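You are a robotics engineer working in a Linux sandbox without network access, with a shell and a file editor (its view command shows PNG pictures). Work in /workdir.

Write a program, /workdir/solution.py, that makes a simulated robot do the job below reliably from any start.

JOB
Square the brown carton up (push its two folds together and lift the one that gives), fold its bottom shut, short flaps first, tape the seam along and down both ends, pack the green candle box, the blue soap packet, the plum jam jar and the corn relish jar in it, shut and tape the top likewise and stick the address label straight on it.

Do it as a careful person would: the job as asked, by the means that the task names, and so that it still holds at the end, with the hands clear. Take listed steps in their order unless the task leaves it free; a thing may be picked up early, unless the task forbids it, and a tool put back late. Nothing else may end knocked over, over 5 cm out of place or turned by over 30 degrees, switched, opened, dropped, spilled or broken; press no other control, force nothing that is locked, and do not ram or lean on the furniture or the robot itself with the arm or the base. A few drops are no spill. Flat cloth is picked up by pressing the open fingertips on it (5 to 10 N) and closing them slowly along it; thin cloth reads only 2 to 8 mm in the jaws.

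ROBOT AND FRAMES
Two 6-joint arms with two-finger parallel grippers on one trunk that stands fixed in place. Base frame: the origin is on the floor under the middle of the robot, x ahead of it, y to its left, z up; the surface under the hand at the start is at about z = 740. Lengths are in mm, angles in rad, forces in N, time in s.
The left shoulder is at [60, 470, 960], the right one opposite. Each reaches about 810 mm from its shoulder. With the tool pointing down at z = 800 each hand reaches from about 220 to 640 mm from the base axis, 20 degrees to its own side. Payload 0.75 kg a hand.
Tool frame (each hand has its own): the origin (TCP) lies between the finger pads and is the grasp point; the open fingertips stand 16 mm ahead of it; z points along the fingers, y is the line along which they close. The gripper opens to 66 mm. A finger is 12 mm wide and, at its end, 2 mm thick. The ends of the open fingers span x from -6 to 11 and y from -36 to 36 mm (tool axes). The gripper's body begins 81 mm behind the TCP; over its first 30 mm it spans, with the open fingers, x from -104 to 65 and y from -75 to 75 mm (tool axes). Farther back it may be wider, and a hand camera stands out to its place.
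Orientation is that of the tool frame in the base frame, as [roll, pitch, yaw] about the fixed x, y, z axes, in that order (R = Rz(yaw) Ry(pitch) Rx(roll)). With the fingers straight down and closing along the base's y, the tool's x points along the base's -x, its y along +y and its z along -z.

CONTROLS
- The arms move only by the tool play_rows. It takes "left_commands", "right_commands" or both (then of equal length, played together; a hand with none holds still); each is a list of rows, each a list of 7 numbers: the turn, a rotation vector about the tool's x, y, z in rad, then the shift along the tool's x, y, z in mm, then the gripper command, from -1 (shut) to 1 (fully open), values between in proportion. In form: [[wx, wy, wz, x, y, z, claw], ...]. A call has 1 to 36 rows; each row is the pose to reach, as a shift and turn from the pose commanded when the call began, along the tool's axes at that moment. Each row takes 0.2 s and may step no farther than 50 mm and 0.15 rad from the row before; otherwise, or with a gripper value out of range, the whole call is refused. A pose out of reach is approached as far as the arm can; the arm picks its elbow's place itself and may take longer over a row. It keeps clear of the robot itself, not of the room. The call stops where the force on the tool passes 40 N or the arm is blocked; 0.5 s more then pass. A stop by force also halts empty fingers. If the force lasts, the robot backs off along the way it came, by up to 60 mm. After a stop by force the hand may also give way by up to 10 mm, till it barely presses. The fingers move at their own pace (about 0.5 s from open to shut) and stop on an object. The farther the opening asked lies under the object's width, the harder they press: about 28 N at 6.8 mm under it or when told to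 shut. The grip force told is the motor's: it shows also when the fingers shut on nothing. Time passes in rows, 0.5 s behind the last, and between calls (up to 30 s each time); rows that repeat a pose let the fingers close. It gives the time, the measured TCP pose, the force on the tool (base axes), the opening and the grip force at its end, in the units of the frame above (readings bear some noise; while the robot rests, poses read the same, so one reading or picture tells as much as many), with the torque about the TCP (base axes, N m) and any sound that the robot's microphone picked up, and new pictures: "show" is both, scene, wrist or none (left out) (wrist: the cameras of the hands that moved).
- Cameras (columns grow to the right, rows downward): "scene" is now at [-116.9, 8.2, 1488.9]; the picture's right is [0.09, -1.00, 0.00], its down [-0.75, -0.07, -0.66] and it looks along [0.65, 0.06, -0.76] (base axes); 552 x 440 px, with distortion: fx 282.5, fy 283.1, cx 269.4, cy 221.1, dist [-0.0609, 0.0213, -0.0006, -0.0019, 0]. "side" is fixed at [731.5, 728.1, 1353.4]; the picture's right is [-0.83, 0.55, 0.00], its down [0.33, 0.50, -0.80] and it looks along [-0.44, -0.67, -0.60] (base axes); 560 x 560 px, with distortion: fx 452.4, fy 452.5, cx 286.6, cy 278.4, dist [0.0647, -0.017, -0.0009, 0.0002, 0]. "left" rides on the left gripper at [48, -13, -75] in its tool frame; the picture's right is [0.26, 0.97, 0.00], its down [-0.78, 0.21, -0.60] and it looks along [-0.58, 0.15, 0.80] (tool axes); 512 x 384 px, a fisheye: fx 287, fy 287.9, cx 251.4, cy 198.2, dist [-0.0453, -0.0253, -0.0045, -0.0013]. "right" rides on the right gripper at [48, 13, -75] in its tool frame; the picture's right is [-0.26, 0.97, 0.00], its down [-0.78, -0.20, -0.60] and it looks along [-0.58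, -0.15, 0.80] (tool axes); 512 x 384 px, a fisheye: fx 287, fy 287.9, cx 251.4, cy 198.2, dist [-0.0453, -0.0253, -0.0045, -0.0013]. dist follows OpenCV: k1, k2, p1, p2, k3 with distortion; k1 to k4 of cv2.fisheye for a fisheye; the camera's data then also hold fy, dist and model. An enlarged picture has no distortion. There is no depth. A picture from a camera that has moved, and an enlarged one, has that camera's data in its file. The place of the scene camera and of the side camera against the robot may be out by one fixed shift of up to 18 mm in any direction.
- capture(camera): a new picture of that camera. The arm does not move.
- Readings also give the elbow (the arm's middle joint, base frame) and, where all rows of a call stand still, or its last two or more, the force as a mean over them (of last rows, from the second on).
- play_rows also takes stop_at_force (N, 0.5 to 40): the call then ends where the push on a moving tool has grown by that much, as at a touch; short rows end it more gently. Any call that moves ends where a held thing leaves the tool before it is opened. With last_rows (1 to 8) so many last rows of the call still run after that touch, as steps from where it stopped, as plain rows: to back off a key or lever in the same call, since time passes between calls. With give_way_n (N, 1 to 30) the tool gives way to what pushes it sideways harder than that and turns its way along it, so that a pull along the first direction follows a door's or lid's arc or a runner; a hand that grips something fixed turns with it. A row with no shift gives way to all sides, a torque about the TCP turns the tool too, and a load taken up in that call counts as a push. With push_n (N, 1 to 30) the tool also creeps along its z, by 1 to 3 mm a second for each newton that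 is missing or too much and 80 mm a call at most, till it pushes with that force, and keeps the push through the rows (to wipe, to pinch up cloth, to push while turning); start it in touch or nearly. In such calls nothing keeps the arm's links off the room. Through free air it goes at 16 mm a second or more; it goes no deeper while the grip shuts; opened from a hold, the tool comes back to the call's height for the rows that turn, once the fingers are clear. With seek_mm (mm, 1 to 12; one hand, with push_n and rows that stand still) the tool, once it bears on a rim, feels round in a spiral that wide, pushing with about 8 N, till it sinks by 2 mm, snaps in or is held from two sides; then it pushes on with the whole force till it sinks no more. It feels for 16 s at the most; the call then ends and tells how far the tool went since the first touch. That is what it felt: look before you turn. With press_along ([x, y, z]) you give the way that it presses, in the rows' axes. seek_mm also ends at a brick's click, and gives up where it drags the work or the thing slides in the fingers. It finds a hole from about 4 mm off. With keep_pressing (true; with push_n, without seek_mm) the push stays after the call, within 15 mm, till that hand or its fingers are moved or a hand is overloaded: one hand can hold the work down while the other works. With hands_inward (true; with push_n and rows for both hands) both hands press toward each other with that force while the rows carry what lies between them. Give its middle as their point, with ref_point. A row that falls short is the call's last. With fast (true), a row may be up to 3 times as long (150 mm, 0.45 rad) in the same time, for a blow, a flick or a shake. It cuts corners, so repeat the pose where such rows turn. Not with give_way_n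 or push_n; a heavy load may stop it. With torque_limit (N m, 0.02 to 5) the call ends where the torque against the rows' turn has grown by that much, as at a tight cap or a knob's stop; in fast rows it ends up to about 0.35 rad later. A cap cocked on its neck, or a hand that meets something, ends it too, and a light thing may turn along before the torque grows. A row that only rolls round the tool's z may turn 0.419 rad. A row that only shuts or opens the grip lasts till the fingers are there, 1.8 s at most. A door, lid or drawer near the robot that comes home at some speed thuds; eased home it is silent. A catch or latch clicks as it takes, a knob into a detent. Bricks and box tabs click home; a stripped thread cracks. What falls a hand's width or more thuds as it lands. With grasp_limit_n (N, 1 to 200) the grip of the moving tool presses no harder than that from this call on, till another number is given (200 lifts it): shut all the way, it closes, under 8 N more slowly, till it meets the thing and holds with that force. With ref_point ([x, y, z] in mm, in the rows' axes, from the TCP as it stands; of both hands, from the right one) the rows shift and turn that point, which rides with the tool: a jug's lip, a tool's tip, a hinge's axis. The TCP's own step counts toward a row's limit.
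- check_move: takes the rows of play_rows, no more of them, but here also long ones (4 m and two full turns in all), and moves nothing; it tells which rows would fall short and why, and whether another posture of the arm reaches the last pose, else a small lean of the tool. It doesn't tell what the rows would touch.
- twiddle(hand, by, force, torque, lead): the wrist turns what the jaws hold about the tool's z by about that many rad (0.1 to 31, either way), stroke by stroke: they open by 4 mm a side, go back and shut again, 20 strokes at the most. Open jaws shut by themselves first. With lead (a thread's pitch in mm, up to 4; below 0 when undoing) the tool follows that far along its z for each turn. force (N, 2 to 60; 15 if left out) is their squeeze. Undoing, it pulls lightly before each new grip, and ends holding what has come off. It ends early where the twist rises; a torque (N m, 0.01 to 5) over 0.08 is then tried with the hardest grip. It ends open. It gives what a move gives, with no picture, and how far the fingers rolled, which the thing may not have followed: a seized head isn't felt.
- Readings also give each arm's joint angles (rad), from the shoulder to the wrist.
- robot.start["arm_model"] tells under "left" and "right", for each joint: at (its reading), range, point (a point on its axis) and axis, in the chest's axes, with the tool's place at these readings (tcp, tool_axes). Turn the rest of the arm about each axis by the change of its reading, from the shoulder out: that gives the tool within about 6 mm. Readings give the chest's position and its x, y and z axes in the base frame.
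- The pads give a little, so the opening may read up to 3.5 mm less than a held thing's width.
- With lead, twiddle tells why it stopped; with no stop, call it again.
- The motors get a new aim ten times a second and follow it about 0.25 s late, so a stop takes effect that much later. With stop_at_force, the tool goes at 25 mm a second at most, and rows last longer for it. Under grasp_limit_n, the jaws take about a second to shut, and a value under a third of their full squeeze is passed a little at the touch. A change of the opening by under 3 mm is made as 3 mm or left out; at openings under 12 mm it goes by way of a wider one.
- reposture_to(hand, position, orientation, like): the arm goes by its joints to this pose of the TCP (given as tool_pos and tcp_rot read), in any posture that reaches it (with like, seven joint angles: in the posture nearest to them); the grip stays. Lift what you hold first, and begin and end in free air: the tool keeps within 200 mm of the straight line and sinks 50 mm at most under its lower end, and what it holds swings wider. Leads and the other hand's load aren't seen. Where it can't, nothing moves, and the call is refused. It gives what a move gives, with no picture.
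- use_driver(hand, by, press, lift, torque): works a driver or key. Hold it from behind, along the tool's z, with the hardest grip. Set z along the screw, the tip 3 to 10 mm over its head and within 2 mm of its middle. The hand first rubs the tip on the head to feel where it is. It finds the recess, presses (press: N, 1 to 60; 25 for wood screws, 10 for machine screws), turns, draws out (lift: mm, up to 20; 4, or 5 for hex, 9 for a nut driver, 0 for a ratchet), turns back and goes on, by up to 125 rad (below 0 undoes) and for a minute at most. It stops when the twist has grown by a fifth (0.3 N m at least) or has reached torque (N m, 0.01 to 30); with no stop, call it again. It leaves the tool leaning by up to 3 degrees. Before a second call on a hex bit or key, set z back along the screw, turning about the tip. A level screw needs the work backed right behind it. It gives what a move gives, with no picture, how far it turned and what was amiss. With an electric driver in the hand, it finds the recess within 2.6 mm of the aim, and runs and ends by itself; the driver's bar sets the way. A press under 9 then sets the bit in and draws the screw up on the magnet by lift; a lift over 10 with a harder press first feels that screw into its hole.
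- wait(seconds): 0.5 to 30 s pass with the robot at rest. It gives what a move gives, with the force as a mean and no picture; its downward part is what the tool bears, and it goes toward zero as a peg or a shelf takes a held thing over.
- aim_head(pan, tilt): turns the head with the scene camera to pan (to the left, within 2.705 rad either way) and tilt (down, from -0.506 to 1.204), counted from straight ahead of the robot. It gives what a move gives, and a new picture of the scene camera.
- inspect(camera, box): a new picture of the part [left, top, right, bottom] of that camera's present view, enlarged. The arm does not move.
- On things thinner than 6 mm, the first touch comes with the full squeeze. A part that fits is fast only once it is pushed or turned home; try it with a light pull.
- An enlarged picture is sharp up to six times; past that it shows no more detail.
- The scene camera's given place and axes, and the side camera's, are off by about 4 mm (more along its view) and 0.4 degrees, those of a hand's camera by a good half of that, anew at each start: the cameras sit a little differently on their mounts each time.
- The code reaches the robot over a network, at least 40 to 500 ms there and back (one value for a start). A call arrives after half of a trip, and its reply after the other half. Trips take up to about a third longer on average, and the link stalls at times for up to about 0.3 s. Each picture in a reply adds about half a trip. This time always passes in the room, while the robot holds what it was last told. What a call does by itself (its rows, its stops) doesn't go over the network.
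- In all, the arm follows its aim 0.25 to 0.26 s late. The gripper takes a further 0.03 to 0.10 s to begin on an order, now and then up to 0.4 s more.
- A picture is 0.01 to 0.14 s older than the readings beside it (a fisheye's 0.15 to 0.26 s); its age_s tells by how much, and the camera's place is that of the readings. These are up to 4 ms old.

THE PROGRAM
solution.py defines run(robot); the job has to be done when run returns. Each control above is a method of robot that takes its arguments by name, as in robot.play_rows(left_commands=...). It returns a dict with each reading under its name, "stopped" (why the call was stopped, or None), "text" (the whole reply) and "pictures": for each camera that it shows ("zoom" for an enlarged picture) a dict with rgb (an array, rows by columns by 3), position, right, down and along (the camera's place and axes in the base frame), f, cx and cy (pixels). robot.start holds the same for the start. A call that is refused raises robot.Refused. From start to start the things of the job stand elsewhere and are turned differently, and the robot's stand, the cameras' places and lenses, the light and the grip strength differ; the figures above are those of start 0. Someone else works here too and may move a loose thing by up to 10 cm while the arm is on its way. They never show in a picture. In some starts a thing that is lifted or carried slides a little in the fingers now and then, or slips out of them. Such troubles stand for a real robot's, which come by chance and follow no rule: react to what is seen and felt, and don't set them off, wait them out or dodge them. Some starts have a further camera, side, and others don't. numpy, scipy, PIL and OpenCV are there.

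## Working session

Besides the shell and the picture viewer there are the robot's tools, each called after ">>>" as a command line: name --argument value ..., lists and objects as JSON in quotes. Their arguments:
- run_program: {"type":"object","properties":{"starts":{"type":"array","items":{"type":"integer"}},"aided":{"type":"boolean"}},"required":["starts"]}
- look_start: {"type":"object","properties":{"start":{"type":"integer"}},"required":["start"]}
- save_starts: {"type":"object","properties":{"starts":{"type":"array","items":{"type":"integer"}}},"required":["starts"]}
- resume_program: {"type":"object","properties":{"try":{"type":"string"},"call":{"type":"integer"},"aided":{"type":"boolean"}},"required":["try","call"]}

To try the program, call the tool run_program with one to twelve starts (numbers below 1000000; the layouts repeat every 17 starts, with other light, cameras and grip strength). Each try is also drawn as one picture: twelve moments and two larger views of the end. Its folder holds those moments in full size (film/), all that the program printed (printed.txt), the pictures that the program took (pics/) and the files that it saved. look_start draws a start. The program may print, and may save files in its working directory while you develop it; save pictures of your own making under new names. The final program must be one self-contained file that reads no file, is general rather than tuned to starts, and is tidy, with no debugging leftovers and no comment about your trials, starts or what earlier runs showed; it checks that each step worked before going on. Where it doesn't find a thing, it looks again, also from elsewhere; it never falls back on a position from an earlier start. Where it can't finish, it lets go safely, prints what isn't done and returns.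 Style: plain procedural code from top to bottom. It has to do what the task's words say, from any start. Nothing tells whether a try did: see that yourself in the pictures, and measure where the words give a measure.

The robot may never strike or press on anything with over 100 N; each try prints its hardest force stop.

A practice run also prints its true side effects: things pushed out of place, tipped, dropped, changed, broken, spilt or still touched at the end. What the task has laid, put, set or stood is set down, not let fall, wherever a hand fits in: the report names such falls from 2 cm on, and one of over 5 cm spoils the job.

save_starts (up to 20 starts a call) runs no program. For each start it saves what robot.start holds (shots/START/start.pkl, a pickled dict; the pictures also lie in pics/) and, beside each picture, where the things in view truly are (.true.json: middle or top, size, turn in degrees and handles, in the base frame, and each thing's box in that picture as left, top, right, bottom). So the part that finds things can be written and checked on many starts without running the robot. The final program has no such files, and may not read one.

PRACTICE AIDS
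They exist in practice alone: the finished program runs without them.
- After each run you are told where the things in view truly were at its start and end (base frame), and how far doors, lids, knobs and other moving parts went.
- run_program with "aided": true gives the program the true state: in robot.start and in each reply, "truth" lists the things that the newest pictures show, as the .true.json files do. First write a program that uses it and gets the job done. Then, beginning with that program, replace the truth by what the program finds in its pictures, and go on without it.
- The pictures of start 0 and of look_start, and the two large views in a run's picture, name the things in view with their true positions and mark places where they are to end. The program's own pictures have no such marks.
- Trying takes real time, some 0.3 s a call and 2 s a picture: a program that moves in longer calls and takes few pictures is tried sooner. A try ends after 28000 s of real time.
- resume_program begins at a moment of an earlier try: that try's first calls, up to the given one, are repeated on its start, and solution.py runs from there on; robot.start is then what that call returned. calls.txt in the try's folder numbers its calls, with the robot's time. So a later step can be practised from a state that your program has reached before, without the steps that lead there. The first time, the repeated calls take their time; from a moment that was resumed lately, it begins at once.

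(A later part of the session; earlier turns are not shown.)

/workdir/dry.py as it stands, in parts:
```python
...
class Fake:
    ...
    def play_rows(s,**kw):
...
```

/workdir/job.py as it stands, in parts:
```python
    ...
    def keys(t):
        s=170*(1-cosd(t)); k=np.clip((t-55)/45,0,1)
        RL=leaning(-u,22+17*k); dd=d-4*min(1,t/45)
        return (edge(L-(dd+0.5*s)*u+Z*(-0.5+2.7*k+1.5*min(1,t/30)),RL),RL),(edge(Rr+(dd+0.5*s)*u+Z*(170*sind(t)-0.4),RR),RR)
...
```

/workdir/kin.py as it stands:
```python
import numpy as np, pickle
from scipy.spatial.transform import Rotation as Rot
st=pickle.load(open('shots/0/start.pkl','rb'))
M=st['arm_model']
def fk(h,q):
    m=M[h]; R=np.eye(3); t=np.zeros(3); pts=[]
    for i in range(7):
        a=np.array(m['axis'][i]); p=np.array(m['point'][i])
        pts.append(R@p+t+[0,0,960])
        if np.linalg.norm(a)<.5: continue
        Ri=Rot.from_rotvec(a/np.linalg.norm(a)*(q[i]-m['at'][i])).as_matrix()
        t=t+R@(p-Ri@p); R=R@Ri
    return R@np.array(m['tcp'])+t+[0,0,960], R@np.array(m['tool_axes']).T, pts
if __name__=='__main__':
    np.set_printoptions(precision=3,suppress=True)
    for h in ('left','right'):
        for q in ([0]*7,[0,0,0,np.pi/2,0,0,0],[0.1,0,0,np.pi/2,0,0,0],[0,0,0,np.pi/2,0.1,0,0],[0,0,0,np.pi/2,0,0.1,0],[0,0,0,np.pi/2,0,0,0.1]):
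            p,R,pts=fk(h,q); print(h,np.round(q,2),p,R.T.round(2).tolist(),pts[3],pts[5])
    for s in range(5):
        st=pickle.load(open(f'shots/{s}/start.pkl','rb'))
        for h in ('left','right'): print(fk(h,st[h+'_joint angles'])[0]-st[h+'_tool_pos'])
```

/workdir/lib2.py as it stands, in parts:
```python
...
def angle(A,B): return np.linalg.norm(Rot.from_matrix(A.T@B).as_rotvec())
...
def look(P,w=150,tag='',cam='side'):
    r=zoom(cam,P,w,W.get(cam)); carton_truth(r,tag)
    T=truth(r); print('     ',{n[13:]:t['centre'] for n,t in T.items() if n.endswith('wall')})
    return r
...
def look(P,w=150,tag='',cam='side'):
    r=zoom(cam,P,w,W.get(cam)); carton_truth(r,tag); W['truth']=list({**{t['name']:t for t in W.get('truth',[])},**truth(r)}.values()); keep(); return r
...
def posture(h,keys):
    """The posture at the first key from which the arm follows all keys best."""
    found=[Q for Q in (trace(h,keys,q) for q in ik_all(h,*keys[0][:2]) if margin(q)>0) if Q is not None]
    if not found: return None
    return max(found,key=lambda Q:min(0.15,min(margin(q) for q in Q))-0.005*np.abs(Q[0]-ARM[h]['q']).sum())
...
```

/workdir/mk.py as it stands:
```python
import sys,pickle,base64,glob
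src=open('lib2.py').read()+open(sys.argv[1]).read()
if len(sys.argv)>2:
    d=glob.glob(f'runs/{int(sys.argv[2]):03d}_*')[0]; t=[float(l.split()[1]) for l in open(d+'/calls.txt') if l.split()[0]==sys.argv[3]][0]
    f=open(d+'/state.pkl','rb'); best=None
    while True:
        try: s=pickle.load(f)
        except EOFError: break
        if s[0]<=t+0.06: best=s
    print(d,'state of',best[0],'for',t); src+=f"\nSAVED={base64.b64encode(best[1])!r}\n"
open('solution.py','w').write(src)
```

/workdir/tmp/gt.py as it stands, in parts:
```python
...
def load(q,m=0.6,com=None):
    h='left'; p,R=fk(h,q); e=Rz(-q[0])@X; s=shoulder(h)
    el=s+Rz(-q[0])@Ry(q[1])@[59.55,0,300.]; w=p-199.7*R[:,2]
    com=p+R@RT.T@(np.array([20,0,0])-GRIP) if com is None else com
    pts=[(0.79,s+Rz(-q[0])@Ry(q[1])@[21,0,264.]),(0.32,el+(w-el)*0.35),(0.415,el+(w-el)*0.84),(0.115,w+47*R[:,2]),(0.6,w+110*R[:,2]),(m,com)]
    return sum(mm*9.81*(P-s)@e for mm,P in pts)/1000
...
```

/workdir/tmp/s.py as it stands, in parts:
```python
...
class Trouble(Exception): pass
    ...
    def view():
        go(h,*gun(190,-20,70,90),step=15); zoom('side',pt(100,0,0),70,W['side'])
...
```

View /workdir/tmp/m.png

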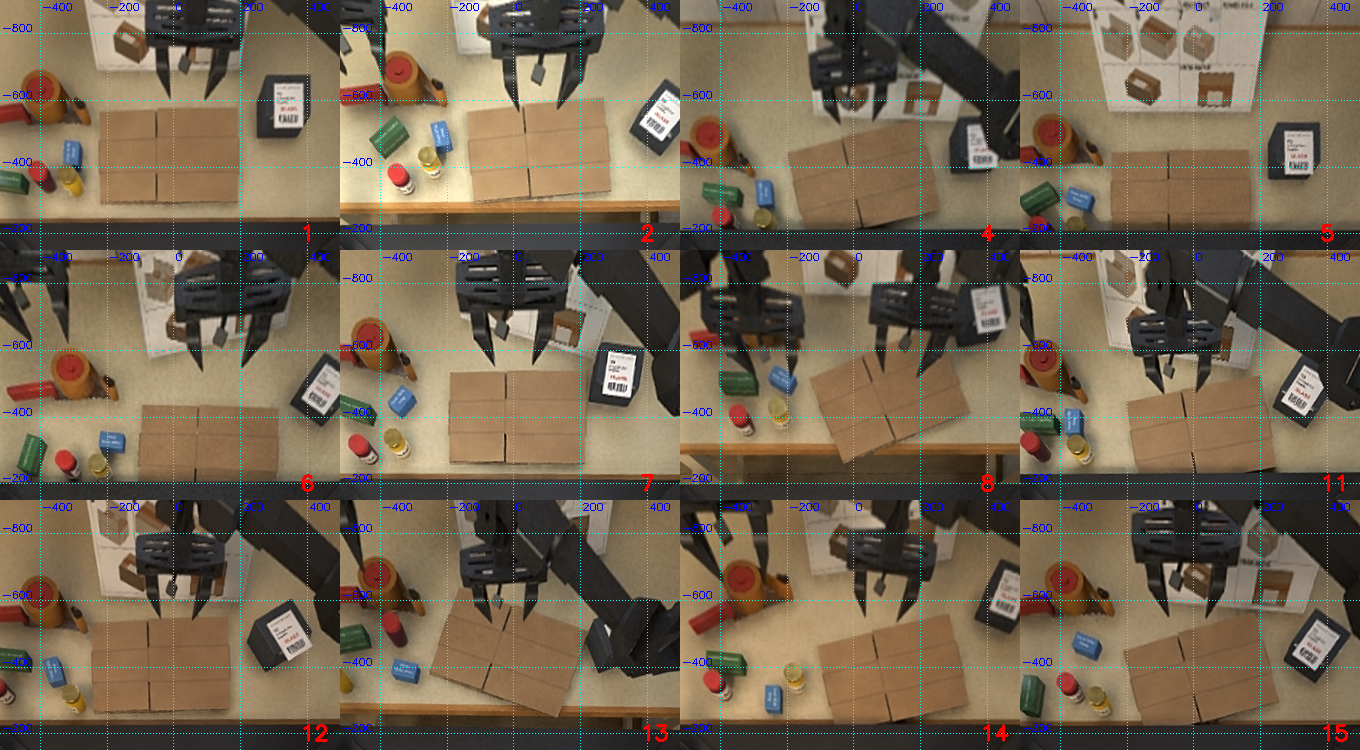

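```bash
cd /workdir
grep -h "TRUTH" runs/05[5-9]_start3/printed.txt | cut -c1-200 | awk 'NR%4==0' | head -12; grep -h '!!' runs/*/printed.txt | cut -c1-330 | sed 's/^!! [0-9.]* //' | awk '{k=$0; gsub(/[0-9.-]+/,"N",k); if(!(substr(k,1,70) in s)){s[substr(k,1,70)]=1; print}}' | head -14; tail -25 runs/052_start3/solution.py | cut -c1-220 | grep -v SAVED; head -5 runs/061_start3/calls.txt; ls runs/061_start3/pics | head
```

```text
pressed TRUTH c=[261.0, -9.0, 876.0] yaw=-133.0 tilt=90 z=[826.0, 927.0]  bbf=90 btf=5 bw=92 fbf=90 lbf=91 lw=88 rbf=92 rw=88
level TRUTH c=[259.0, -7.0, 876.0] yaw=-133.0 tilt=90 z=[826.0, 927.0]  bbf=88 btf=3 bw=92 fbf=89 lbf=91 lw=88 rbf=92 rw=88
start TRUTH c=[261.0, -8.0, 876.0] yaw=-133.0 tilt=90 z=[826.0, 927.0]  bbf=90 btf=4 bw=92 fbf=90 lbf=91 lw=88 rbf=92 rw=88
110 TRUTH c=[258.0, -5.0, 876.0] yaw=-133.0 tilt=90 z=[826.0, 927.0]  bbf=90 bw=92 fbf=90 lbf=91 lw=88 rbf=92 rtf=-0 rw=88
over TRUTH c=[258.0, -1.0, 876.0] yaw=-133.0 tilt=90 z=[826.0, 927.0]  bbf=90 bw=92 fbf=90 lbf=91 lw=88 rbf=92 rtf=-0 rw=88
b75 TRUTH c=[258.0, -1.0, 876.0] yaw=-133.0 tilt=90 z=[826.0, 927.0]  bbf=90 bw=92 fbf=90 lbf=91 lw=88 rbf=92 rtf=-0 rw=88
['stopped in row 6 (right hand): the held thing left the tool; the commanded pose is now the measured one']
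['stopped in row 36 (right hand): the force on the tool passed its limit at 40 N (the readings are from after the stop); the commanded pose is now the measured one']
['stopped in row 16 (left hand): the force on the tool passed its limit at 40 N (the readings are from after the stop); the commanded pose is now the measured one']
["right hand out of reach, approached as far as the arm can: row 23 (row 23: the arm can't take that pose from this posture; short by 14.0 mm and 0.052 rad)"]
['stopped in row 2 (right hand): the arm was blocked (hand on something outside); the commanded pose is now the measured one']
['stopped in row 4 (left hand): the arm was blocked (hand on something outside); the commanded pose is now the measured one']
['stopped in row 18 (right hand): the arm was blocked; the commanded pose is now the measured one']
['the left wrist leant on something, up to 44 N', 'hardest press of base, trunk or arm so far: 44 N']
['hardest press of base, trunk or arm so far: 44 N', 'stopped in row 3 (left hand): the arm was blocked; the commanded pose is now the measured one']
def roller(): 
    p,R=pose('left'); return where(p+R@RT.T@(ROLLER-GRIP))
def see(tag,P=None,w=110,cams=('scene',)):
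    for cam in cams: r=zoom(cam,pt(*roller()) if P is None else P,w if cam=='side' else w*0.5,W.get(cam))
    carton_truth(r,tag); show(tag); print('   roller',roller(),[ (n,t) for n,t in truth(r).items() if 'tape' in n and 'gun' not in n])

def run(robot):
    init(robot); frame(); u,n,_=W['B'].T; R=aim('right')[1]
    play({'right':[put(longf(-1,-15,64,f),R,0) for f in (70,50,38)]+[put(longf(-1,20,64,38)+Z*25,R,0)]},step=12)
    R=diag(40,45,-1); side=1 if R[:,1]@n<0 else -1
    play({'right':[put(longf(-1,80,58,38)+Z*25,R,66,side)]},step=20); settle(['right'])
    play({'right':[put(longf(-1,80,58,f),R,66,side) for f in (38,55,72,90)]+[put(longf(-1,80,58,90)-Z*6,R,66,side)]},step=7); show('held'); tube()
    play({'left':[(aim('left')[0]+n*20+Z*40,),(aim('left')[0]+n*100+Z*100,)]}); frame()
    g=truth(robot.capture(camera='scene'))['red tape gun']; c=np.array(g['centre']); psi=g['yaw']; print(g)
    G=gunR(psi,0,0); N=c+G@ROLLER; H,R,_=gun_key(N,G); h='left'
    keys=[(H+Z*80,R,0.6),(H+Z*40,R,0.6),(H,R,0.6)]+[on_nose(N,gunR(psi,th,rho),-1)[:2]+(-1,) for th,rho in [(10,0),(25,10),(40,30),(55,50),(70,70)]]
    keys+=[gun_key(N+Z*60,gunR(psi,75,90),-1),gun_key(N+Z*190,gunR(psi,78,90),-1),gun(60,45,85,80),gun(-120,45,92,80),gun(-165,20,95,30),gun(-165,-50,95)]
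    rest=[gun(-136,-50,95),gun(-136,14,95),gun(0,14,60),gun(136,14,45),gun(136,-60,35),gun(140,-60,70)]
    choose(h,[keys+rest],skip=('carton','red','table')); print(ARM[h]['next'][::8].round(2).tolist())
    travel(h,keys); play({h:keys[1:2]}); settle([h])
    go(h,H,step=15); play({h:[(None,None,-1),(None,),(None,)]})
    play({h:keys[3:8]},step=15,ang=0.08); play({h:keys[8:]},step=25,ang=0.08); settle([h])
    gun_truth(zoom('side',pt(-165,0,0),110)); see('start')

1 4.4 s play_rows
2 5.3 s play_rows
3 6.2 s play_rows
4 7.1 s play_rows
5 7.9 s play_rows
272_zoom.json
272_zoom.png
273_side.json
273_side.png
274_scene.json
274_scene.png
278_zoom.json
278_zoom.png
289_zoom.json
289_zoom.png
```

```bash
cd /workdir && mkdir -p old && mv e[0-9]*.py g[0-9].py job.py lib0.py lib1.py kin.py old/ && cp lib2.py dry.py mk.py old/ && sed -n '/^def pinch/,$p' runs/044_start3/solution.py | grep -v SAVED | cut -c1-330 | head -32; grep -v '^ *$' runs/044_start3/printed.txt | cut -c1-190 | head -30; python3 - <<'E'
import pickle
s=pickle.load(open('shots/3/start.pkl','rb')); print(s.keys()); print(s['text'][:1500]); print({k:(v if k!='rgb' else v.shape) for k,v in s['pictures']['left'].items()})
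E
```

```text
def pinch(F,u,up,w,lean,sg):
    n=np.cross(Z,u); return put(F+Z*(112+up),axes(-Z*cosd(lean)-u*sind(lean),sg*n),w)
def push(F,u,lw,inward,high,lean,sg,w=52,l=50):
    d=-u*cosd(lw)+np.cross(u,Z)*sind(lw); o=np.cross(d,Z); P=F-122*u+l*d+o*(2-inward)+Z*(49+high)
    return put(P,leaning(-o,lean,sg),w)
def frame():
    C,u,d,lw=tube(); box_block(C,u); W['O']=C+Z*51; W['O'][2]=927; W['B']=np.column_stack([u,np.cross(Z,u),Z])
def pt(a,b,c): return W['O']+W['B']@[a,b,c]
def slant(end,lean,roll,sg):
    u,n,_=W['B'].T
    return axes(-(Z*cosd(roll)+n*sind(roll))*cosd(lean)-end*u*sind(lean),sg*(n*cosd(roll)-Z*sind(roll)))
def longf(side,a,r,f): return pt(a,side*(86-r*sind(f)+2*cosd(f)),r*cosd(f)+2*sind(f))
def stage_a():
    play({h:[(aim(h)[0]-aim(h)[1][:,2]*50,)] for h in HANDS},step=10)
    U=heading(37); D=np.array([362,-12,876.]); G=D+87*np.cross(Z,U)
    def make(h,C,u,lw):
        F=C-87*(-u*cosd(lw)+np.cross(u,Z)*sind(lw))
        if h=='left': return [[pinch(F+40*u,u,60,66,l,sg),pinch(F+40*u,u,0,66,l,sg),pinch(F+40*u,u,0,0,l,sg),pinch(F+40*u,u,0,0,l,sg),pinch(G+40*U,U,-2,0,l,sg)] for l in (10,0,20) for sg in (1,-1)]
        return [[push(F,u,lw-8,-25,36,l,sg),push(F,u,lw,0,36,l,sg)]+[push(F,u,90,r*sind(f)+e,r*cosd(f),l,sg,w,ll) for f,r,w,e,ll in ((0,36,52,3,50),(15,42,52,6,50),(30,50,52,8,50),(45,55,40,8,58),(60,55,28,6,68),(75,52,16,4,78),(90,48,0,2,80),(105,46,0,0,80))] for l in (50,55) for sg in (-1,)]
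    K=approach(make,['left'])
    play({'left':K['left'][1:]},step=12); show('pinched',['left'])
    K=approach(make,['right'])
    play({'right':K['right'][1:]},step=6); show('near'); settle(['right']); show('near'); tube()
    play({'left':[(aim('left')[0],None,1),(aim('left')[0]+Z*60,None,1)]})
def stage_b():
    frame()
    def keys(lean,sg):
        K=[put(pt(145,-52,62),slant(1,lean-5,42,sg),66,sg)]
        K+=[put(pt(122-r*sind(f),b,-2+r*cosd(f)),slant(1,lean+dl,ro,sg),66,sg) for f,r,b,ro,dl in ((0,66,-52,42,-5),(20,66,-54,40,-5),(45,60,-58,36,0),(75,50,-64,32,0),(100,44,-70,30,0))]
        K+=[put(pt(79,-76,-10),slant(1,lean,ro,sg),w,sg) for w,ro in ((58,31),(50,33),(42,35),(34,39),(26,43))]
        K+=[put(pt(82,b,c),slant(1,lean,ro,sg),w,sg) for b,c,w,ro in ((-75,-3,19,48),(-71,5,12,53),(-66,13,5,57),(-65,14,0,58),(-65,14,0,58))]
        return K
 TRUTH c=[279.0, 56.0, 876.0] yaw=-127.0 tilt=90 z=[826.0, 927.0]  bbf=0 bw=105 lbf=-0 ltf=-0 lw=75 rbf=-0 rtf=-0 rw=75
left option 1 margin 0.54 clear 161 q4 1.42
 TRUTH c=[279.0, 56.0, 876.0] yaw=-127.0 tilt=90 z=[826.0, 927.0]  bbf=0 btf=0 bw=105 fbf=0 lbf=-0 lw=75 rbf=-0 rtf=-0 rw=75
pinched l t=120.9 p=[ 316.    75.1 1004.3] e=[-1.1  2.2  2.2] ae=0.4 F=[-4.7  5.3 -1.4] gap=2.3/23.8
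 TRUTH c=[291.0, 42.0, 876.0] yaw=-129.0 tilt=90 z=[826.0, 927.0]  bbf=0 bw=109 fbf=-0 ftf=0 lbf=-0 lw=71 rbf=-0 rtf=-0 rw=71
right option 1 margin 0.74 clear 76 q4 0.19
 TRUTH c=[291.0, 41.0, 876.0] yaw=-129.0 tilt=90 z=[826.0, 927.0]  bbf=0 bw=109 fbf=-0 ftf=0 lbf=-0 lw=71 rbf=-0 rtf=-0 rw=71
near l t=143.0 p=[ 324.    79.4 1004.6] e=[6.9 6.5 2.5] ae=1.9 F=[-0.9  6.6  1.1] gap=2.7/24.1
near r t=143.0 p=[296.2 -76.  934.1] e=[ 1.7  1.8 10.2] ae=1.4 F=[2.2 1.9 8.3] gap=0.0/18.7
near l t=145.8 p=[ 319.    75.8 1004.1] e=[1.9 2.9 2. ] ae=1.0 F=[-2.5  3.  -1.1] gap=2.3/24.4
near r t=145.8 p=[295.1 -80.6 924.4] e=[ 0.6 -2.8  0.5] ae=0.2 F=[2.6 4.7 2.1] gap=0.0/19.1
 TRUTH c=[296.0, 41.0, 876.0] yaw=-128.0 tilt=90 z=[826.0, 927.0]  bbf=-1 bw=92 fbf=-1 ftf=3 lbf=-0 lw=88 rbf=113 rtf=-0 rw=88
 TRUTH c=[295.0, 41.0, 877.0] yaw=-128.0 tilt=90 z=[826.0, 928.0]  bbf=-1 btf=-0 bw=92 fbf=-1 ftf=3 lbf=-0 rbf=113 rtf=-0 rw=88
left option 0 margin 0.36 clear 132 q4 0.85
6 l t=166.5 p=[486.3  -1.  943.4] e=[-1.2  0.7 -2. ] ae=0.6 F=[ 2.  -1.5  1.1] gap=65.9/0.1
6 r t=166.5 p=[294.8 -82.4 922.2] e=[ 0.3 -4.6 -1.7] ae=0.4 F=[2.1 3.5 0.6] gap=0.0/18.9
 TRUTH c=[289.0, 5.0, 876.0] yaw=-139.0 tilt=90 z=[826.0, 927.0]  bbf=-1 bw=92 fbf=-1 lbf=0 ltf=0 lw=88 rbf=102 rtf=-0 rw=88
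11 l t=169.2 p=[477.3   8.3 937.3] e=[1.8 0.2 1.4] ae=0.8 F=[-0.1  0.  -3. ] gap=25.7/0.1
11 r t=169.2 p=[294.8 -82.4 922.2] e=[ 0.3 -4.6 -1.7] ae=0.4 F=[2.1 3.8 0.7] gap=0.0/19.1
 TRUTH c=[289.0, 5.0, 876.0] yaw=-139.0 tilt=90 z=[826.0, 927.0]  bbf=-1 bw=92 fbf=-1 lbf=0 ltf=0 lw=88 rbf=102 rtf=-0 rw=88
16 l t=172.6 p=[458.8  23.4 949.8] e=[-0.5 -1.1  1.2] ae=0.6 F=[-3.8  4.   0.3] gap=0.0/17.8
16 r t=172.6 p=[294.8 -82.4 922.2] e=[ 0.3 -4.6 -1.7] ae=0.4 F=[ 2.4  2.8 -0.2] gap=0.0/18.9
 TRUTH c=[273.0, 7.0, 876.0] yaw=-133.0 tilt=90 z=[826.0, 927.0]  bbf=-1 bw=92 fbf=-1 lbf=1 ltf=0 lw=88 rbf=102 rtf=-0 rw=88
 TRUTH c=[270.0, 5.0, 876.0] yaw=-133.0 tilt=90 z=[826.0, 927.0]  bbf=-1 bw=92 fbf=-1 lbf=1 ltf=0 lw=88 rbf=86 rtf=-0 rw=88
right option 3 margin 0.89 clear 105 q4 0.19
took l t=185.3 p=[457.1  21.9 949.6] e=[-2.2 -2.6  1. ] ae=0.7 F=[-3.6  2.9  0.3] gap=0.0/17.1
took r t=185.3 p=[ 328.5 -109.9  974.2] e=[-0.2 -0.9 -1.9] ae=0.3 F=[0.6 0.3 1.6] gap=0.0/19.2
 TRUTH c=[270.0, 5.0, 876.0] yaw=-133.0 tilt=90 z=[826.0, 927.0]  bbf=-1 btf=0 bw=92 fbf=-1 lbf=1 ltf=0 lw=88 rbf=86 rw=88
 TRUTH c=[270.0, 5.0, 876.0] yaw=-133.0 tilt=90 z=[826.0, 927.0]  bbf=-1 btf=0 bw=92 fbf=-1 lbf=1 ltf=0 lw=88 rbf=86 rw=88
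!! 191.2 ['stopped in row 8 (right hand): the force on the tool passed its limit at 42 N (the readings are from after the stop); the commanded pose is now the measured one']
dict_keys(['stopped', 'text', 'time', 'left_tool_pos', 'left_tcp_rot', 'left_contact_force', 'left_wrist_torque', 'left_finger_gap', 'left_finger_force', 'left_joint angles', 'left_elbow', 'right_tool_pos', 'right_tcp_rot', 'right_contact_force', 'right_wrist_torque', 'right_finger_gap', 'right_finger_force', 'right_joint angles', 'right_elbow', 'chest position', 'chest axes', 'head pan, tilt', 'pictures', 'arm_model'])
time: 0.0
left_tool_pos: [409.7, 270.1, 1029.5]
left_tcp_rot: [3.132, -0.012, -3.141]
left_contact_force: [0.0, 0.3, 0.1]
left_wrist_torque: [0.01, 0.02, -0.03]
left_finger_gap: 65.9
left_finger_force: 0.0
left_joint angles: [0.52, 0.159, 0.0, 1.471, 0.0, 1.527, 0.518]
left_elbow: [152.1, 416.9, 1247.1]
right_tool_pos: [285.5, -51.2, 1059.5]
right_tcp_rot: [-3.128, -0.007, -3.141]
right_contact_force: [-0.7, 0.5, -1.0]
right_wrist_torque: [0.04, -0.01, 0.01]
right_finger_gap: 65.9
right_finger_force: 0.1
right_joint angles: [1.077, 0.449, 0.0, 0.937, 0.0, 1.772, 1.075]
right_elbow: [147.1, -307.9, 1204.1]
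chest position: [-0.0, 0.0, 960.1]
chest axes: [[1.0, 0.0, 0.0], [0.0, 1.0, 0.0], [0.0, 0.0, 1.0]]
head pan, tilt: [0.021, 0.81]
{'position': array([ 363.4,  256.4, 1104.8]), 'right': array([-0.2576,  0.9661,  0.0125]), 'down': array([0.783 , 0.2013, 0.5885]), 'along': array([ 0.5661,  0.1614, -0.8083]), 'f': 287.0, 'cx': 251.4, 'cy': 198.2, 'fy': 287.9, 'dist': array([-0.0453, -0.0253, -0.0045, -0.0013]), 'model': 'fisheye', 'age_s': 0.219, 'rgb': (384, 512, 3)}
```

```bash
cd /workdir && cat > core.py <<'E'
"""Make up a carton, pack it, tape it shut and label it.

Lengths are in mm and angles in degrees; only joint angles are in rad.
A key is what a hand is to reach: (position, axes, opening of the jaws).
"""
import cv2
import numpy as np
from scipy.spatial.transform import Rotation

HANDS = ('left', 'right')
SIDE = {'left': 1.0, 'right': -1.0}
X, Y, Z = np.eye(3)
TABLE = 740.0
OPEN = 66.0
LIMITS = np.array([[-3.0, 3.0], [-1.78, 1.19], [0.07, 3.07],
                   [-3.0, 3.0], [-1.80, 2.16], [-3.0, 3.0]])
ELBOW = np.array([59.55, 0.0, 300.0])
UPPER_ARM, FOREARM, HAND = np.linalg.norm(ELBOW), 300.0, 199.7
CRANK = np.arctan2(ELBOW[0], ELBOW[2])

LINK = {}   # the robot and its last reply
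ARM = {}    # for each hand: its aim, its command and what it carries
WORLD = {}  # what has been seen


class Trouble(Exception):
    """A step did not work."""


# ---------------------------------------------------------------- geometry

def sind(a):
    return np.sin(np.radians(a))


def cosd(a):
    return np.cos(np.radians(a))


def unit(v):
    return np.asarray(v, float) / np.linalg.norm(v)


def turn(axis, degrees):
    return Rotation.from_rotvec(unit(axis) * np.radians(degrees)).as_matrix()


def about_z(rad):
    c, s = np.cos(rad), np.sin(rad)
    return np.array([[c, -s, 0], [s, c, 0], [0, 0, 1.0]])


def about_y(rad):
    c, s = np.cos(rad), np.sin(rad)
    return np.array([[c, 0, s], [0, 1.0, 0], [-s, 0, c]])


def rotvec(R):
    return Rotation.from_matrix(R).as_rotvec()


def angle_between(A, B):
    return np.degrees(np.arccos(np.clip((np.trace(A.T @ B) - 1) / 2, -1, 1)))


def wrap(degrees, period=360):
    return (degrees + period / 2) % period - period / 2


def heading(yaw):
    return np.array([cosd(yaw), sind(yaw), 0.0])


def yaw_of(v):
    return np.degrees(np.arctan2(v[1], v[0]))


def axes(z, y):
    """Tool axes with the fingers along z, closing as nearly as can be along y."""
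    z = unit(z)
    y = unit(y - z * (y @ z))
    return np.column_stack([np.cross(y, z), y, z])


def leaning(toward, lean, flip=1):
    """Fingers down, tips leaning one way and side by side; flip=1 turns the camera that way."""
    return axes(toward * sind(lean) - Z * cosd(lean), flip * np.cross(toward, Z))


def tips_at(point, R, opening, finger=0):
    """The key that puts one fingertip (finger=1 or -1, along y) or their middle at a point."""
    return point - R @ [2, finger * (opening / 2 + 1), 16], R, opening


def shifted(key, shift, opening=None):
    return key[0] + shift, key[1], key[2] if opening is None else opening


def blend(a, b, t):
    R = a[1] @ Rotation.from_rotvec(rotvec(a[1].T @ b[1]) * t).as_matrix()
    return a[0] + (b[0] - a[0]) * t, R, b[2]


def divide(paths, step, bend):
    """Cut paths that are played together into steps of at most that length and angle."""
    out = {h: [] for h in paths}
    for i in range(1, len(next(iter(paths.values())))):
        size = max(max(np.linalg.norm(p[i][0] - p[i - 1][0]) / step,
                       angle_between(p[i][1], p[i - 1][1]) / bend) for p in paths.values())
        n = max(1, int(np.ceil(size - 1e-6)))
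        for h, p in paths.items():
            out[h] += [blend(p[i - 1], p[i], (j + 1) / n) for j in range(n)]
    return out


# -------------------------------------------------------------- kinematics

def shoulder(hand):
    return np.array([60.0, 470.0 * SIDE[hand], 960.0])


def forward(hand, q):
    s = -SIDE[hand]
    waist = about_z(s * q[0])
    fore = waist @ about_y(q[1] + q[2])
    R = fore @ about_z(s * q[3]) @ about_y(q[4]) @ about_z(s * q[5])
    return shoulder(hand) + waist @ about_y(q[1]) @ ELBOW + FOREARM * fore[:, 2] + HAND * R[:, 2], R


def joint_margin(q):
    return min((q - LIMITS[:, 0]).min(), (LIMITS[:, 1] - q).min())


def postures(hand, position, R):
    """The joint angles, within their ranges, that give this pose."""
    s = -SIDE[hand]
    w = position - HAND * R[:, 2] - shoulder(hand)
    d = np.linalg.norm(w)
    if not 60 < d < UPPER_ARM + FOREARM - 1:
        return []
    waist = np.arctan2(w[1], w[0])
    pitch = np.arctan2(np.hypot(w[0], w[1]), w[2])
    upper = pitch - CRANK - np.arccos((UPPER_ARM**2 + d * d - FOREARM**2) / (2 * UPPER_ARM * d))
    fore = pitch + np.arccos((FOREARM**2 + d * d - UPPER_ARM**2) / (2 * FOREARM * d))
    M = (about_z(waist) @ about_y(fore)).T @ R
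    found = [np.array([s * waist, upper, fore - upper, s * np.arctan2(k * M[1, 2], k * M[0, 2]),
                       k * np.arccos(np.clip(M[2, 2], -1, 1)),
                       s * np.arctan2(k * M[2, 1], -k * M[2, 0])]) for k in (1, -1)]
    return [q for q in found if joint_margin(q) > 0]


def inverse(hand, position, R, near):
    return min(postures(hand, position, R), key=lambda q: np.abs(q - near).sum(), default=None)


def softness(q):
    """How far each joint trails its command through friction, and how far it sags."""
    reach = UPPER_ARM * np.sin(q[1] + CRANK) + FOREARM * np.sin(q[1] + q[2])
    return (np.array([4, 11 + 0.021 * reach, 9.5, 4, 6, 4]) / 1000,
            np.array([0, 0.07 * (reach - 235), 0, 0, 3, 0]) / 1000)


# ---------------------------------------------------------------- readings

def joints(hand):
    return np.delete(np.array(LINK['reply'][hand + '_joint angles'], float), 2)


def pose(hand):
    reply = LINK['reply']
    return (np.array(reply[hand + '_tool_pos'], float),
            Rotation.from_euler('xyz', reply[hand + '_tcp_rot']).as_matrix())


def gap(hand):
    return LINK['reply'][hand + '_finger_gap']


def aim(hand):
    return ARM[hand]['aim']


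def lag(hand, direction):
    """How far the hand stays behind its aim: a measure of how hard it presses."""
    return (aim(hand)[0] - pose(hand)[0]) @ direction


def read_posture(hand):
    q = inverse(hand, *pose(hand), joints(hand))
    return joints(hand) if q is None else q


# ------------------------------------------------------------------ motion

def adopt(hand):
    """Take the measured pose for the commanded one, as the robot does after a stop."""
    arm, q = ARM[hand], read_posture(hand)
    friction, sag = softness(q)
    arm.update(command=pose(hand), aim=(*pose(hand), arm['aim'][2]), q=q, target=q + arm['bias'],
               slack=np.clip((sag - arm['bias']) / friction, -1, 1))


def connect(robot):
    LINK.update(robot=robot, reply=robot.start)
    for hand in HANDS:
        ARM[hand] = {'aim': (None, None, OPEN), 'bias': np.zeros(6), 'load': None}
        adopt(hand)


def commands_for(hand, keys):
    """Commands that lead the soft joints through the keys, and the arm's state after them."""
    arm = dict(ARM[hand])
    out = [(*arm['command'], arm['aim'][2])]
    for position, R, opening in keys:
        q = inverse(hand, position, R, arm['q'])
        if q is None or np.abs(q - arm['q']).max() > 0.7:
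            raise Trouble(f'the {hand} hand cannot reach {position.round()}')
        target = q + arm['bias']
        slack = np.clip(arm['slack'] + (target - arm['target']) / 0.001, -1, 1)
        arm.update(q=q, target=target, slack=slack, aim=(position, R, opening))
        friction, sag = softness(q)
        out.append((*forward(hand, target + friction * slack - sag), opening))
    return out, arm


def play(keys, step=25.0, bend=6.0, **options):
    """Move through {hand: [key, ...]}, by at most step mm and bend degrees a row."""
    count = max(len(k) for k in keys.values())
    wanted = divide({h: [aim(h), *k, *[k[-1]] * (count - len(k))] for h, k in keys.items()},
                    step, bend)
    planned = {h: commands_for(h, k) for h, k in wanted.items()}
    path = divide({h: p[0] for h, p in planned.items()}, 49.0, 8.45)
    total = len(next(iter(path.values())))
    size = int(np.ceil(total / np.ceil(total / 36)))
    ARM.update({h: p[1] for h, p in planned.items()})
    for first in range(0, total, size):
        rows = {}
        for h in path:
            p0, R0 = ARM[h]['command']
            part = path[h][first:first + size]
            rows[h + '_commands'] = [[*map(float, (*rotvec(R0.T @ R), *R0.T @ (p - p0))),
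                                      float(np.clip(w / 33 - 1, -1, 1))] for p, R, w in part]
            ARM[h]['command'] = part[-1][:2]
        reply = LINK['reply'] = LINK['robot'].play_rows(**rows, **options)
        LINK['heard'] = LINK.get('heard', '') + ''.join(
            line for line in reply['text'].split('\n') if 'heard' in line)
        short = [h for h in path if h + ' hand out of reach' in reply['text']]
        for h in path if reply['stopped'] else short:
            adopt(h)
        if short:
            raise Trouble(f'the {short[0]} hand fell short')
        if reply['stopped']:
            if 'held thing' not in reply['stopped'] or any(ARM[h]['load'] is not None for h in path):
                raise Trouble(reply['stopped'])
            row = first + int(reply['stopped'].split('row ')[1].split()[0].strip(':')) - 1
            return play({h: k[row * len(k) // total:] for h, k in wanted.items()},
                        step, bend, **options)


def move(hand, *keys, **options):
    play({hand: keys}, **options)


def nudge(hand, shift, opening=None, **options):
    move(hand, shifted(aim(hand), shift, opening), **options)


def withdraw(hand, distance, **options):
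    nudge(hand, -distance * aim(hand)[1][:, 2], **options)


def jaws(hand, opening, **options):
    move(hand, *[shifted(aim(hand), 0, opening)] * 3, **options)


def settle(*hands, rounds=3):
    """Correct the joints until the hands stand where they are aimed."""
    for _ in range(rounds):
        off = [h for h in hands if np.linalg.norm(pose(h)[0] - aim(h)[0]) > 1.2
               or angle_between(pose(h)[1], aim(h)[1]) > 1.2]
        if not off:
            return
        for h in off:
            error = ARM[h]['q'] - read_posture(h)
            error[np.abs(error) < 0.0015] = 0
            ARM[h]['bias'] = np.clip(ARM[h]['bias'] + 0.8 * error, -0.04, 0.04)
        play({h: [aim(h)] for h in off})


def feel(hands, direction, reach, step=3.0, press=2.5):
    """Step along a direction until each hand trails by press mm more than it did."""
    before = {h: lag(h, direction) for h in hands}
    for _ in range(int(reach / step)):
        play({h: [shifted(aim(h), step * direction)] for h in hands})
        hands = [h for h in hands if lag(h, direction) - before[h] < press]
        if not hands:
            return
    raise Trouble(f'the {hands[0]} hand felt nothing')


# ---------------------------------------------------------------- planning

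def block(centre, size, R=np.eye(3)):
    return np.asarray(centre, float), np.asarray(size, float) / 2, R


ROOM = {'table': block([500, 0, TABLE - 100], [2000, 3000, 200]),
        'stand': block([-20, 0, 790], [400, 1400, 130])}


def hand_balls(opening):
    """Balls (x, y, z, radius) that stand for the hand, in tool axes."""
    finger = ((-3, 2, 13, 3), (8, 2, 13, 3), (-5, 4, 0, 6), (9, 4, 0, 6), (-10, 7, -20, 8),
              (11, 7, -20, 8), (-17, 13, -42, 10), (13, 13, -42, 10), (0, 12, -62, 16))
    balls = [(x, s * (opening / 2 + y), z, r) for s in (1, -1) for x, y, z, r in finger]
    balls += [(x, s * y, -87, 14) for s in (1, -1) for x in (-10, 10) for y in (12, 37, 62)]
    balls += [(49, 0, -75, 16), (-45, 0, -110, 15), (-76, 0, -103, 25), (-100, 0, -103, 25),
              (0, 0, -122, 33), (0, 0, -160, 33), (0, 0, -200, 33)]
    return np.array(balls, float)


def arm_balls(hand, Q, opening):
    """Centres and radii of the balls that stand for the arm and its load in the postures Q."""
    Q, s = np.atleast_2d(Q), -SIDE[hand]
    upper = Rotation.from_euler('ZY', np.c_[s * Q[:, 0], Q[:, 1]])
    fore = Rotation.from_euler('ZY', np.c_[s * Q[:, 0], Q[:, 1] + Q[:, 2]])
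    R = (fore * Rotation.from_euler('ZYZ', np.c_[s * Q[:, 3], Q[:, 4], s * Q[:, 5]])).as_matrix()
    elbow = (shoulder(hand) + upper.apply(ELBOW))[:, None]
    wrist = elbow + fore.apply(FOREARM * Z)[:, None]
    balls = hand_balls(opening)
    if ARM[hand]['load'] is not None:
        balls = np.vstack([balls, ARM[hand]['load']])
    t = np.arange(1, 7)[None, :, None] / 6
    centres = [wrist + np.einsum('nij,mj->nmi', R, balls[:, :3] + HAND * Z),
               wrist + (elbow - wrist) * t, elbow + (shoulder(hand) - elbow) * t[:, :3]]
    return np.concatenate(centres, 1), np.r_[balls[:, 3], 40, 40, 28, 28, 30, 40, 35, 35, 35]


def clearances(hand, Q, opening, skip=()):
    """For each thing, how far the arm keeps from it in each of the postures Q."""
    centres, radii = arm_balls(hand, Q, opening)
    out = {}
    for name, (centre, half, R) in {**ROOM, **WORLD['blocks']}.items():
        if name not in skip:
            d = np.abs((centres - centre) @ R) - half
            outside = np.linalg.norm(np.maximum(d, 0), axis=2)
            out[name] = (outside + np.minimum(d.max(2), 0) - radii).min(1)
    if 'arm' not in skip:
        other = HANDS[hand == 'left']
        theirs, their_radii = arm_balls(other, ARM[other]['q'], aim(other)[2])
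        d = np.linalg.norm(centres[:, :, None] - theirs, axis=3) - radii[:, None] - their_radii
        out['arm'] = d.min((1, 2)) - 10
    return out


def clearance(hand, Q, opening, skip=()):
    return np.min(list(clearances(hand, Q, opening, skip).values()), 0)


def trace(hand, keys, q):
    """The postures along the keys from q on, or None where the arm cannot follow."""
    out = [q]
    for position, R, _ in divide({hand: keys}, 30, 7)[hand]:
        q = inverse(hand, position, R, out[-1])
        if q is None or np.abs(q - out[-1]).max() > 0.6:
            return None
        out.append(q)
    return np.array(out)


def choose(hand, options, skip=('carton', 'arm'), held=False):
    """Of some lists of keys, the number of the one with most to spare, and its first posture.

    With held, the arm has to begin in the kind of posture that it has now.
    """
    found = []
    for i, keys in enumerate(options):
        for q in postures(hand, *keys[0][:2]):
            change = np.abs(q - ARM[hand]['q'])
            Q = None if held and change[3:].max() > 1.5 else trace(hand, keys, q)
            if Q is None:
                continue
            room = clearance(hand, Q, max(k[2] for k in keys), skip).min()
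            spare = min(0.2, *map(joint_margin, Q))
            bent = min(0.35, np.abs(Q[:, 4]).min(), 1.5 * (Q[:, 2].min() - CRANK))
            found.append((50 * spare + 30 * bent + min(room, 20) - 0.25 * change.sum() - 0.1 * i, i, q))
    if not found:
        raise Trouble(f'the {hand} hand cannot reach {options[0][0][0].round()}')
    return max(found, key=lambda f: f[0])[1:]


def free_way(hand, goal, opening):
    """Postures that lead round the things to the goal posture."""
    start, rng, best = ARM[hand]['q'], np.random.default_rng(0), None
    room_start, room_goal = clearance(hand, [start, goal], opening) - 2
    for i in range(500):
        spread = min(0.5, 0.1 + i / 300) * np.array([0.7, 0.6, 0.7, 1, 1, 1])
        vias = [np.clip(start + (goal - start) * t + rng.normal([0, -0.15, 0, 0, 0, 0], spread),
                        LIMITS[:, 0] + 0.1, LIMITS[:, 1] - 0.1)
                for t in ([], [0.5], [0.1, 0.9])[min(i, 1 + i % 2)]]
        nodes = [start, *vias, goal]
        path = np.vstack([np.linspace(a, b, int(np.abs(b - a).max() / 0.07) + 2)[1:]
                          for a, b in zip(nodes, nodes[1:])])
        need = np.minimum(25, np.minimum(room_start + 60 * np.abs(path - start).max(1),
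                                         room_goal + 60 * np.abs(path - goal).max(1)))
        lack = max(0, (need - clearance(hand, path, opening)).max())
        twist = np.abs(np.diff(path[:, 3]))[np.abs(path[1:, 4]) < 0.2].sum()
        cost = len(path) + 20 * lack + 8 * twist
        if best is None or cost < best[0]:
            best = cost, lack, path
        if best[1] == 0 and (i == 0 or i > 40):
            break
    if best[1] > 15:
        raise Trouble(f'no free way for the {hand} hand')
    return best[2]


def travel(hand, goal, opening, step=48):
    """Go round the things to the goal posture."""
    ARM[hand]['bias'] = np.zeros(6)
    for _ in range(3):
        path = free_way(hand, goal, max(opening, aim(hand)[2]))
        try:
            move(hand, *[(*forward(hand, q), opening) for q in path], step=step, bend=8)
        except Trouble as trouble:
            if 'fell short' not in str(trouble):
                raise
        if np.abs(joints(hand) - goal).max() < 0.3:
            return
        ARM[hand]['q'] = read_posture(hand)
    raise Trouble(f'the {hand} arm does not take the posture')


def approach(options, look, skip=('carton', 'arm')):
    """Bring each hand to the start of its best list of keys, look again, and return the lists.

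    options gives each hand a function that makes the lists from what was last seen.
    """
    for _ in range(4):
        picked = {}
        for hand, make in options.items():
            lists = make()
            picked[hand], q = choose(hand, lists, skip)
            travel(hand, q, lists[picked[hand]][0][2])
        look()
        keys = {hand: make()[picked[hand]] for hand, make in options.items()}
        if all(np.linalg.norm(k[0][0] - aim(h)[0]) < 18 for h, k in keys.items()):
            play({h: k[:1] for h, k in keys.items()})
            settle(*keys)
            return keys
    raise Trouble('the work does not stay put')


def park(*hands):
    """Stand clear of the work and of the head camera's view."""
    for hand in hands:
        out = heading(15 * SIDE[hand])
        position = shoulder(hand) + 260 * out + 130 * Z
        q = max(postures(hand, position, leaning(out, 0, -1)), key=joint_margin)
        travel(hand, q, aim(hand)[2])
E
python3 - <<'E'
import pickle,numpy as np,core as K
for n in range(17):
    s=pickle.load(open(f'/workdir/shots/{n}/start.pkl','rb')); print(s['chest position'],s['head pan, tilt'],round(s['pictures']['scene']['f']),s['pictures']['scene']['position'],end=' | ')
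print(K.leaning(K.X,0,-1), K.leaning(K.X,30,1))
import lib2; print(lib2.leaning(K.X,30,1))
E
```

```text
[0.0, -0.2, 959.8] [0.091, 0.857] 282 [-116.9    8.2 1488.9] | [0.0, 0.1, 960.0] [0.15, 1.11] 284 [-136.8   10.6 1468.3] | [-0.1, -0.2, 960.1] [-0.098, 0.887] 284 [-119.    -8.7 1486.2] | [-0.0, 0.0, 960.1] [0.021, 0.81] 308 [-113.5    1.9 1493.1] | [0.1, 0.1, 960.0] [-0.01, 0.876] 230 [-1.179e+02 -9.000e-01  1.487e+03] | [-0.1, 0.0, 959.9] [0.209, 0.93] 264 [-123.6   17.8 1482.4] | [-0.1, -0.2, 960.0] [-0.021, 0.892] 233 [-119.    -1.8 1485.7] | [-0.1, 0.1, 959.8] [0.028, 1.086] 248 [-133.9    2.  1470. ] | [-0.0, 0.1, 960.0] [0.072, 0.813] 261 [-114.     6.6 1492.8] | [-0.1, 0.0, 960.0] [0.084, 0.883] 260 [-118.6    7.4 1486.5] | [0.1, -0.1, 959.9] [-0.07, 0.864] 281 [-117.2   -6.3 1488.1] | [0.1, -0.1, 960.1] [0.119, 1.035] 266 [-130.3    9.2 1473.8] | [0.0, -0.1, 960.0] [0.105, 0.894] 308 [-119.5    9.2 1485.5] | [-0.1, -0.1, 959.9] [0.127, 0.869] 294 [-118.1   11.3 1487.7] | [-0.2, -0.2, 960.0] [-0.103, 1.061] 248 [-132.3   -7.8 1471.9] | [-0.0, 0.0, 959.9] [-0.002, 1.107] 223 [-1.3580e+02 -1.0000e-01  1.4685e+03] | [0.1, 0.1, 960.0] [0.267, 0.815] 263 [-117.2   24.6 1492.7] | [[-1. -0.  0.]
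 [ 0.  1.  0.]
 [-0.  0. -1.]] [[ 0.8660254  0.         0.5      ]
 [ 0.        -1.         0.       ]
 [ 0.5        0.        -0.8660254]]
[[ 0.9  0.   0.5]
 [ 0.  -1.   0. ]
 [ 0.5  0.  -0.9]]
```

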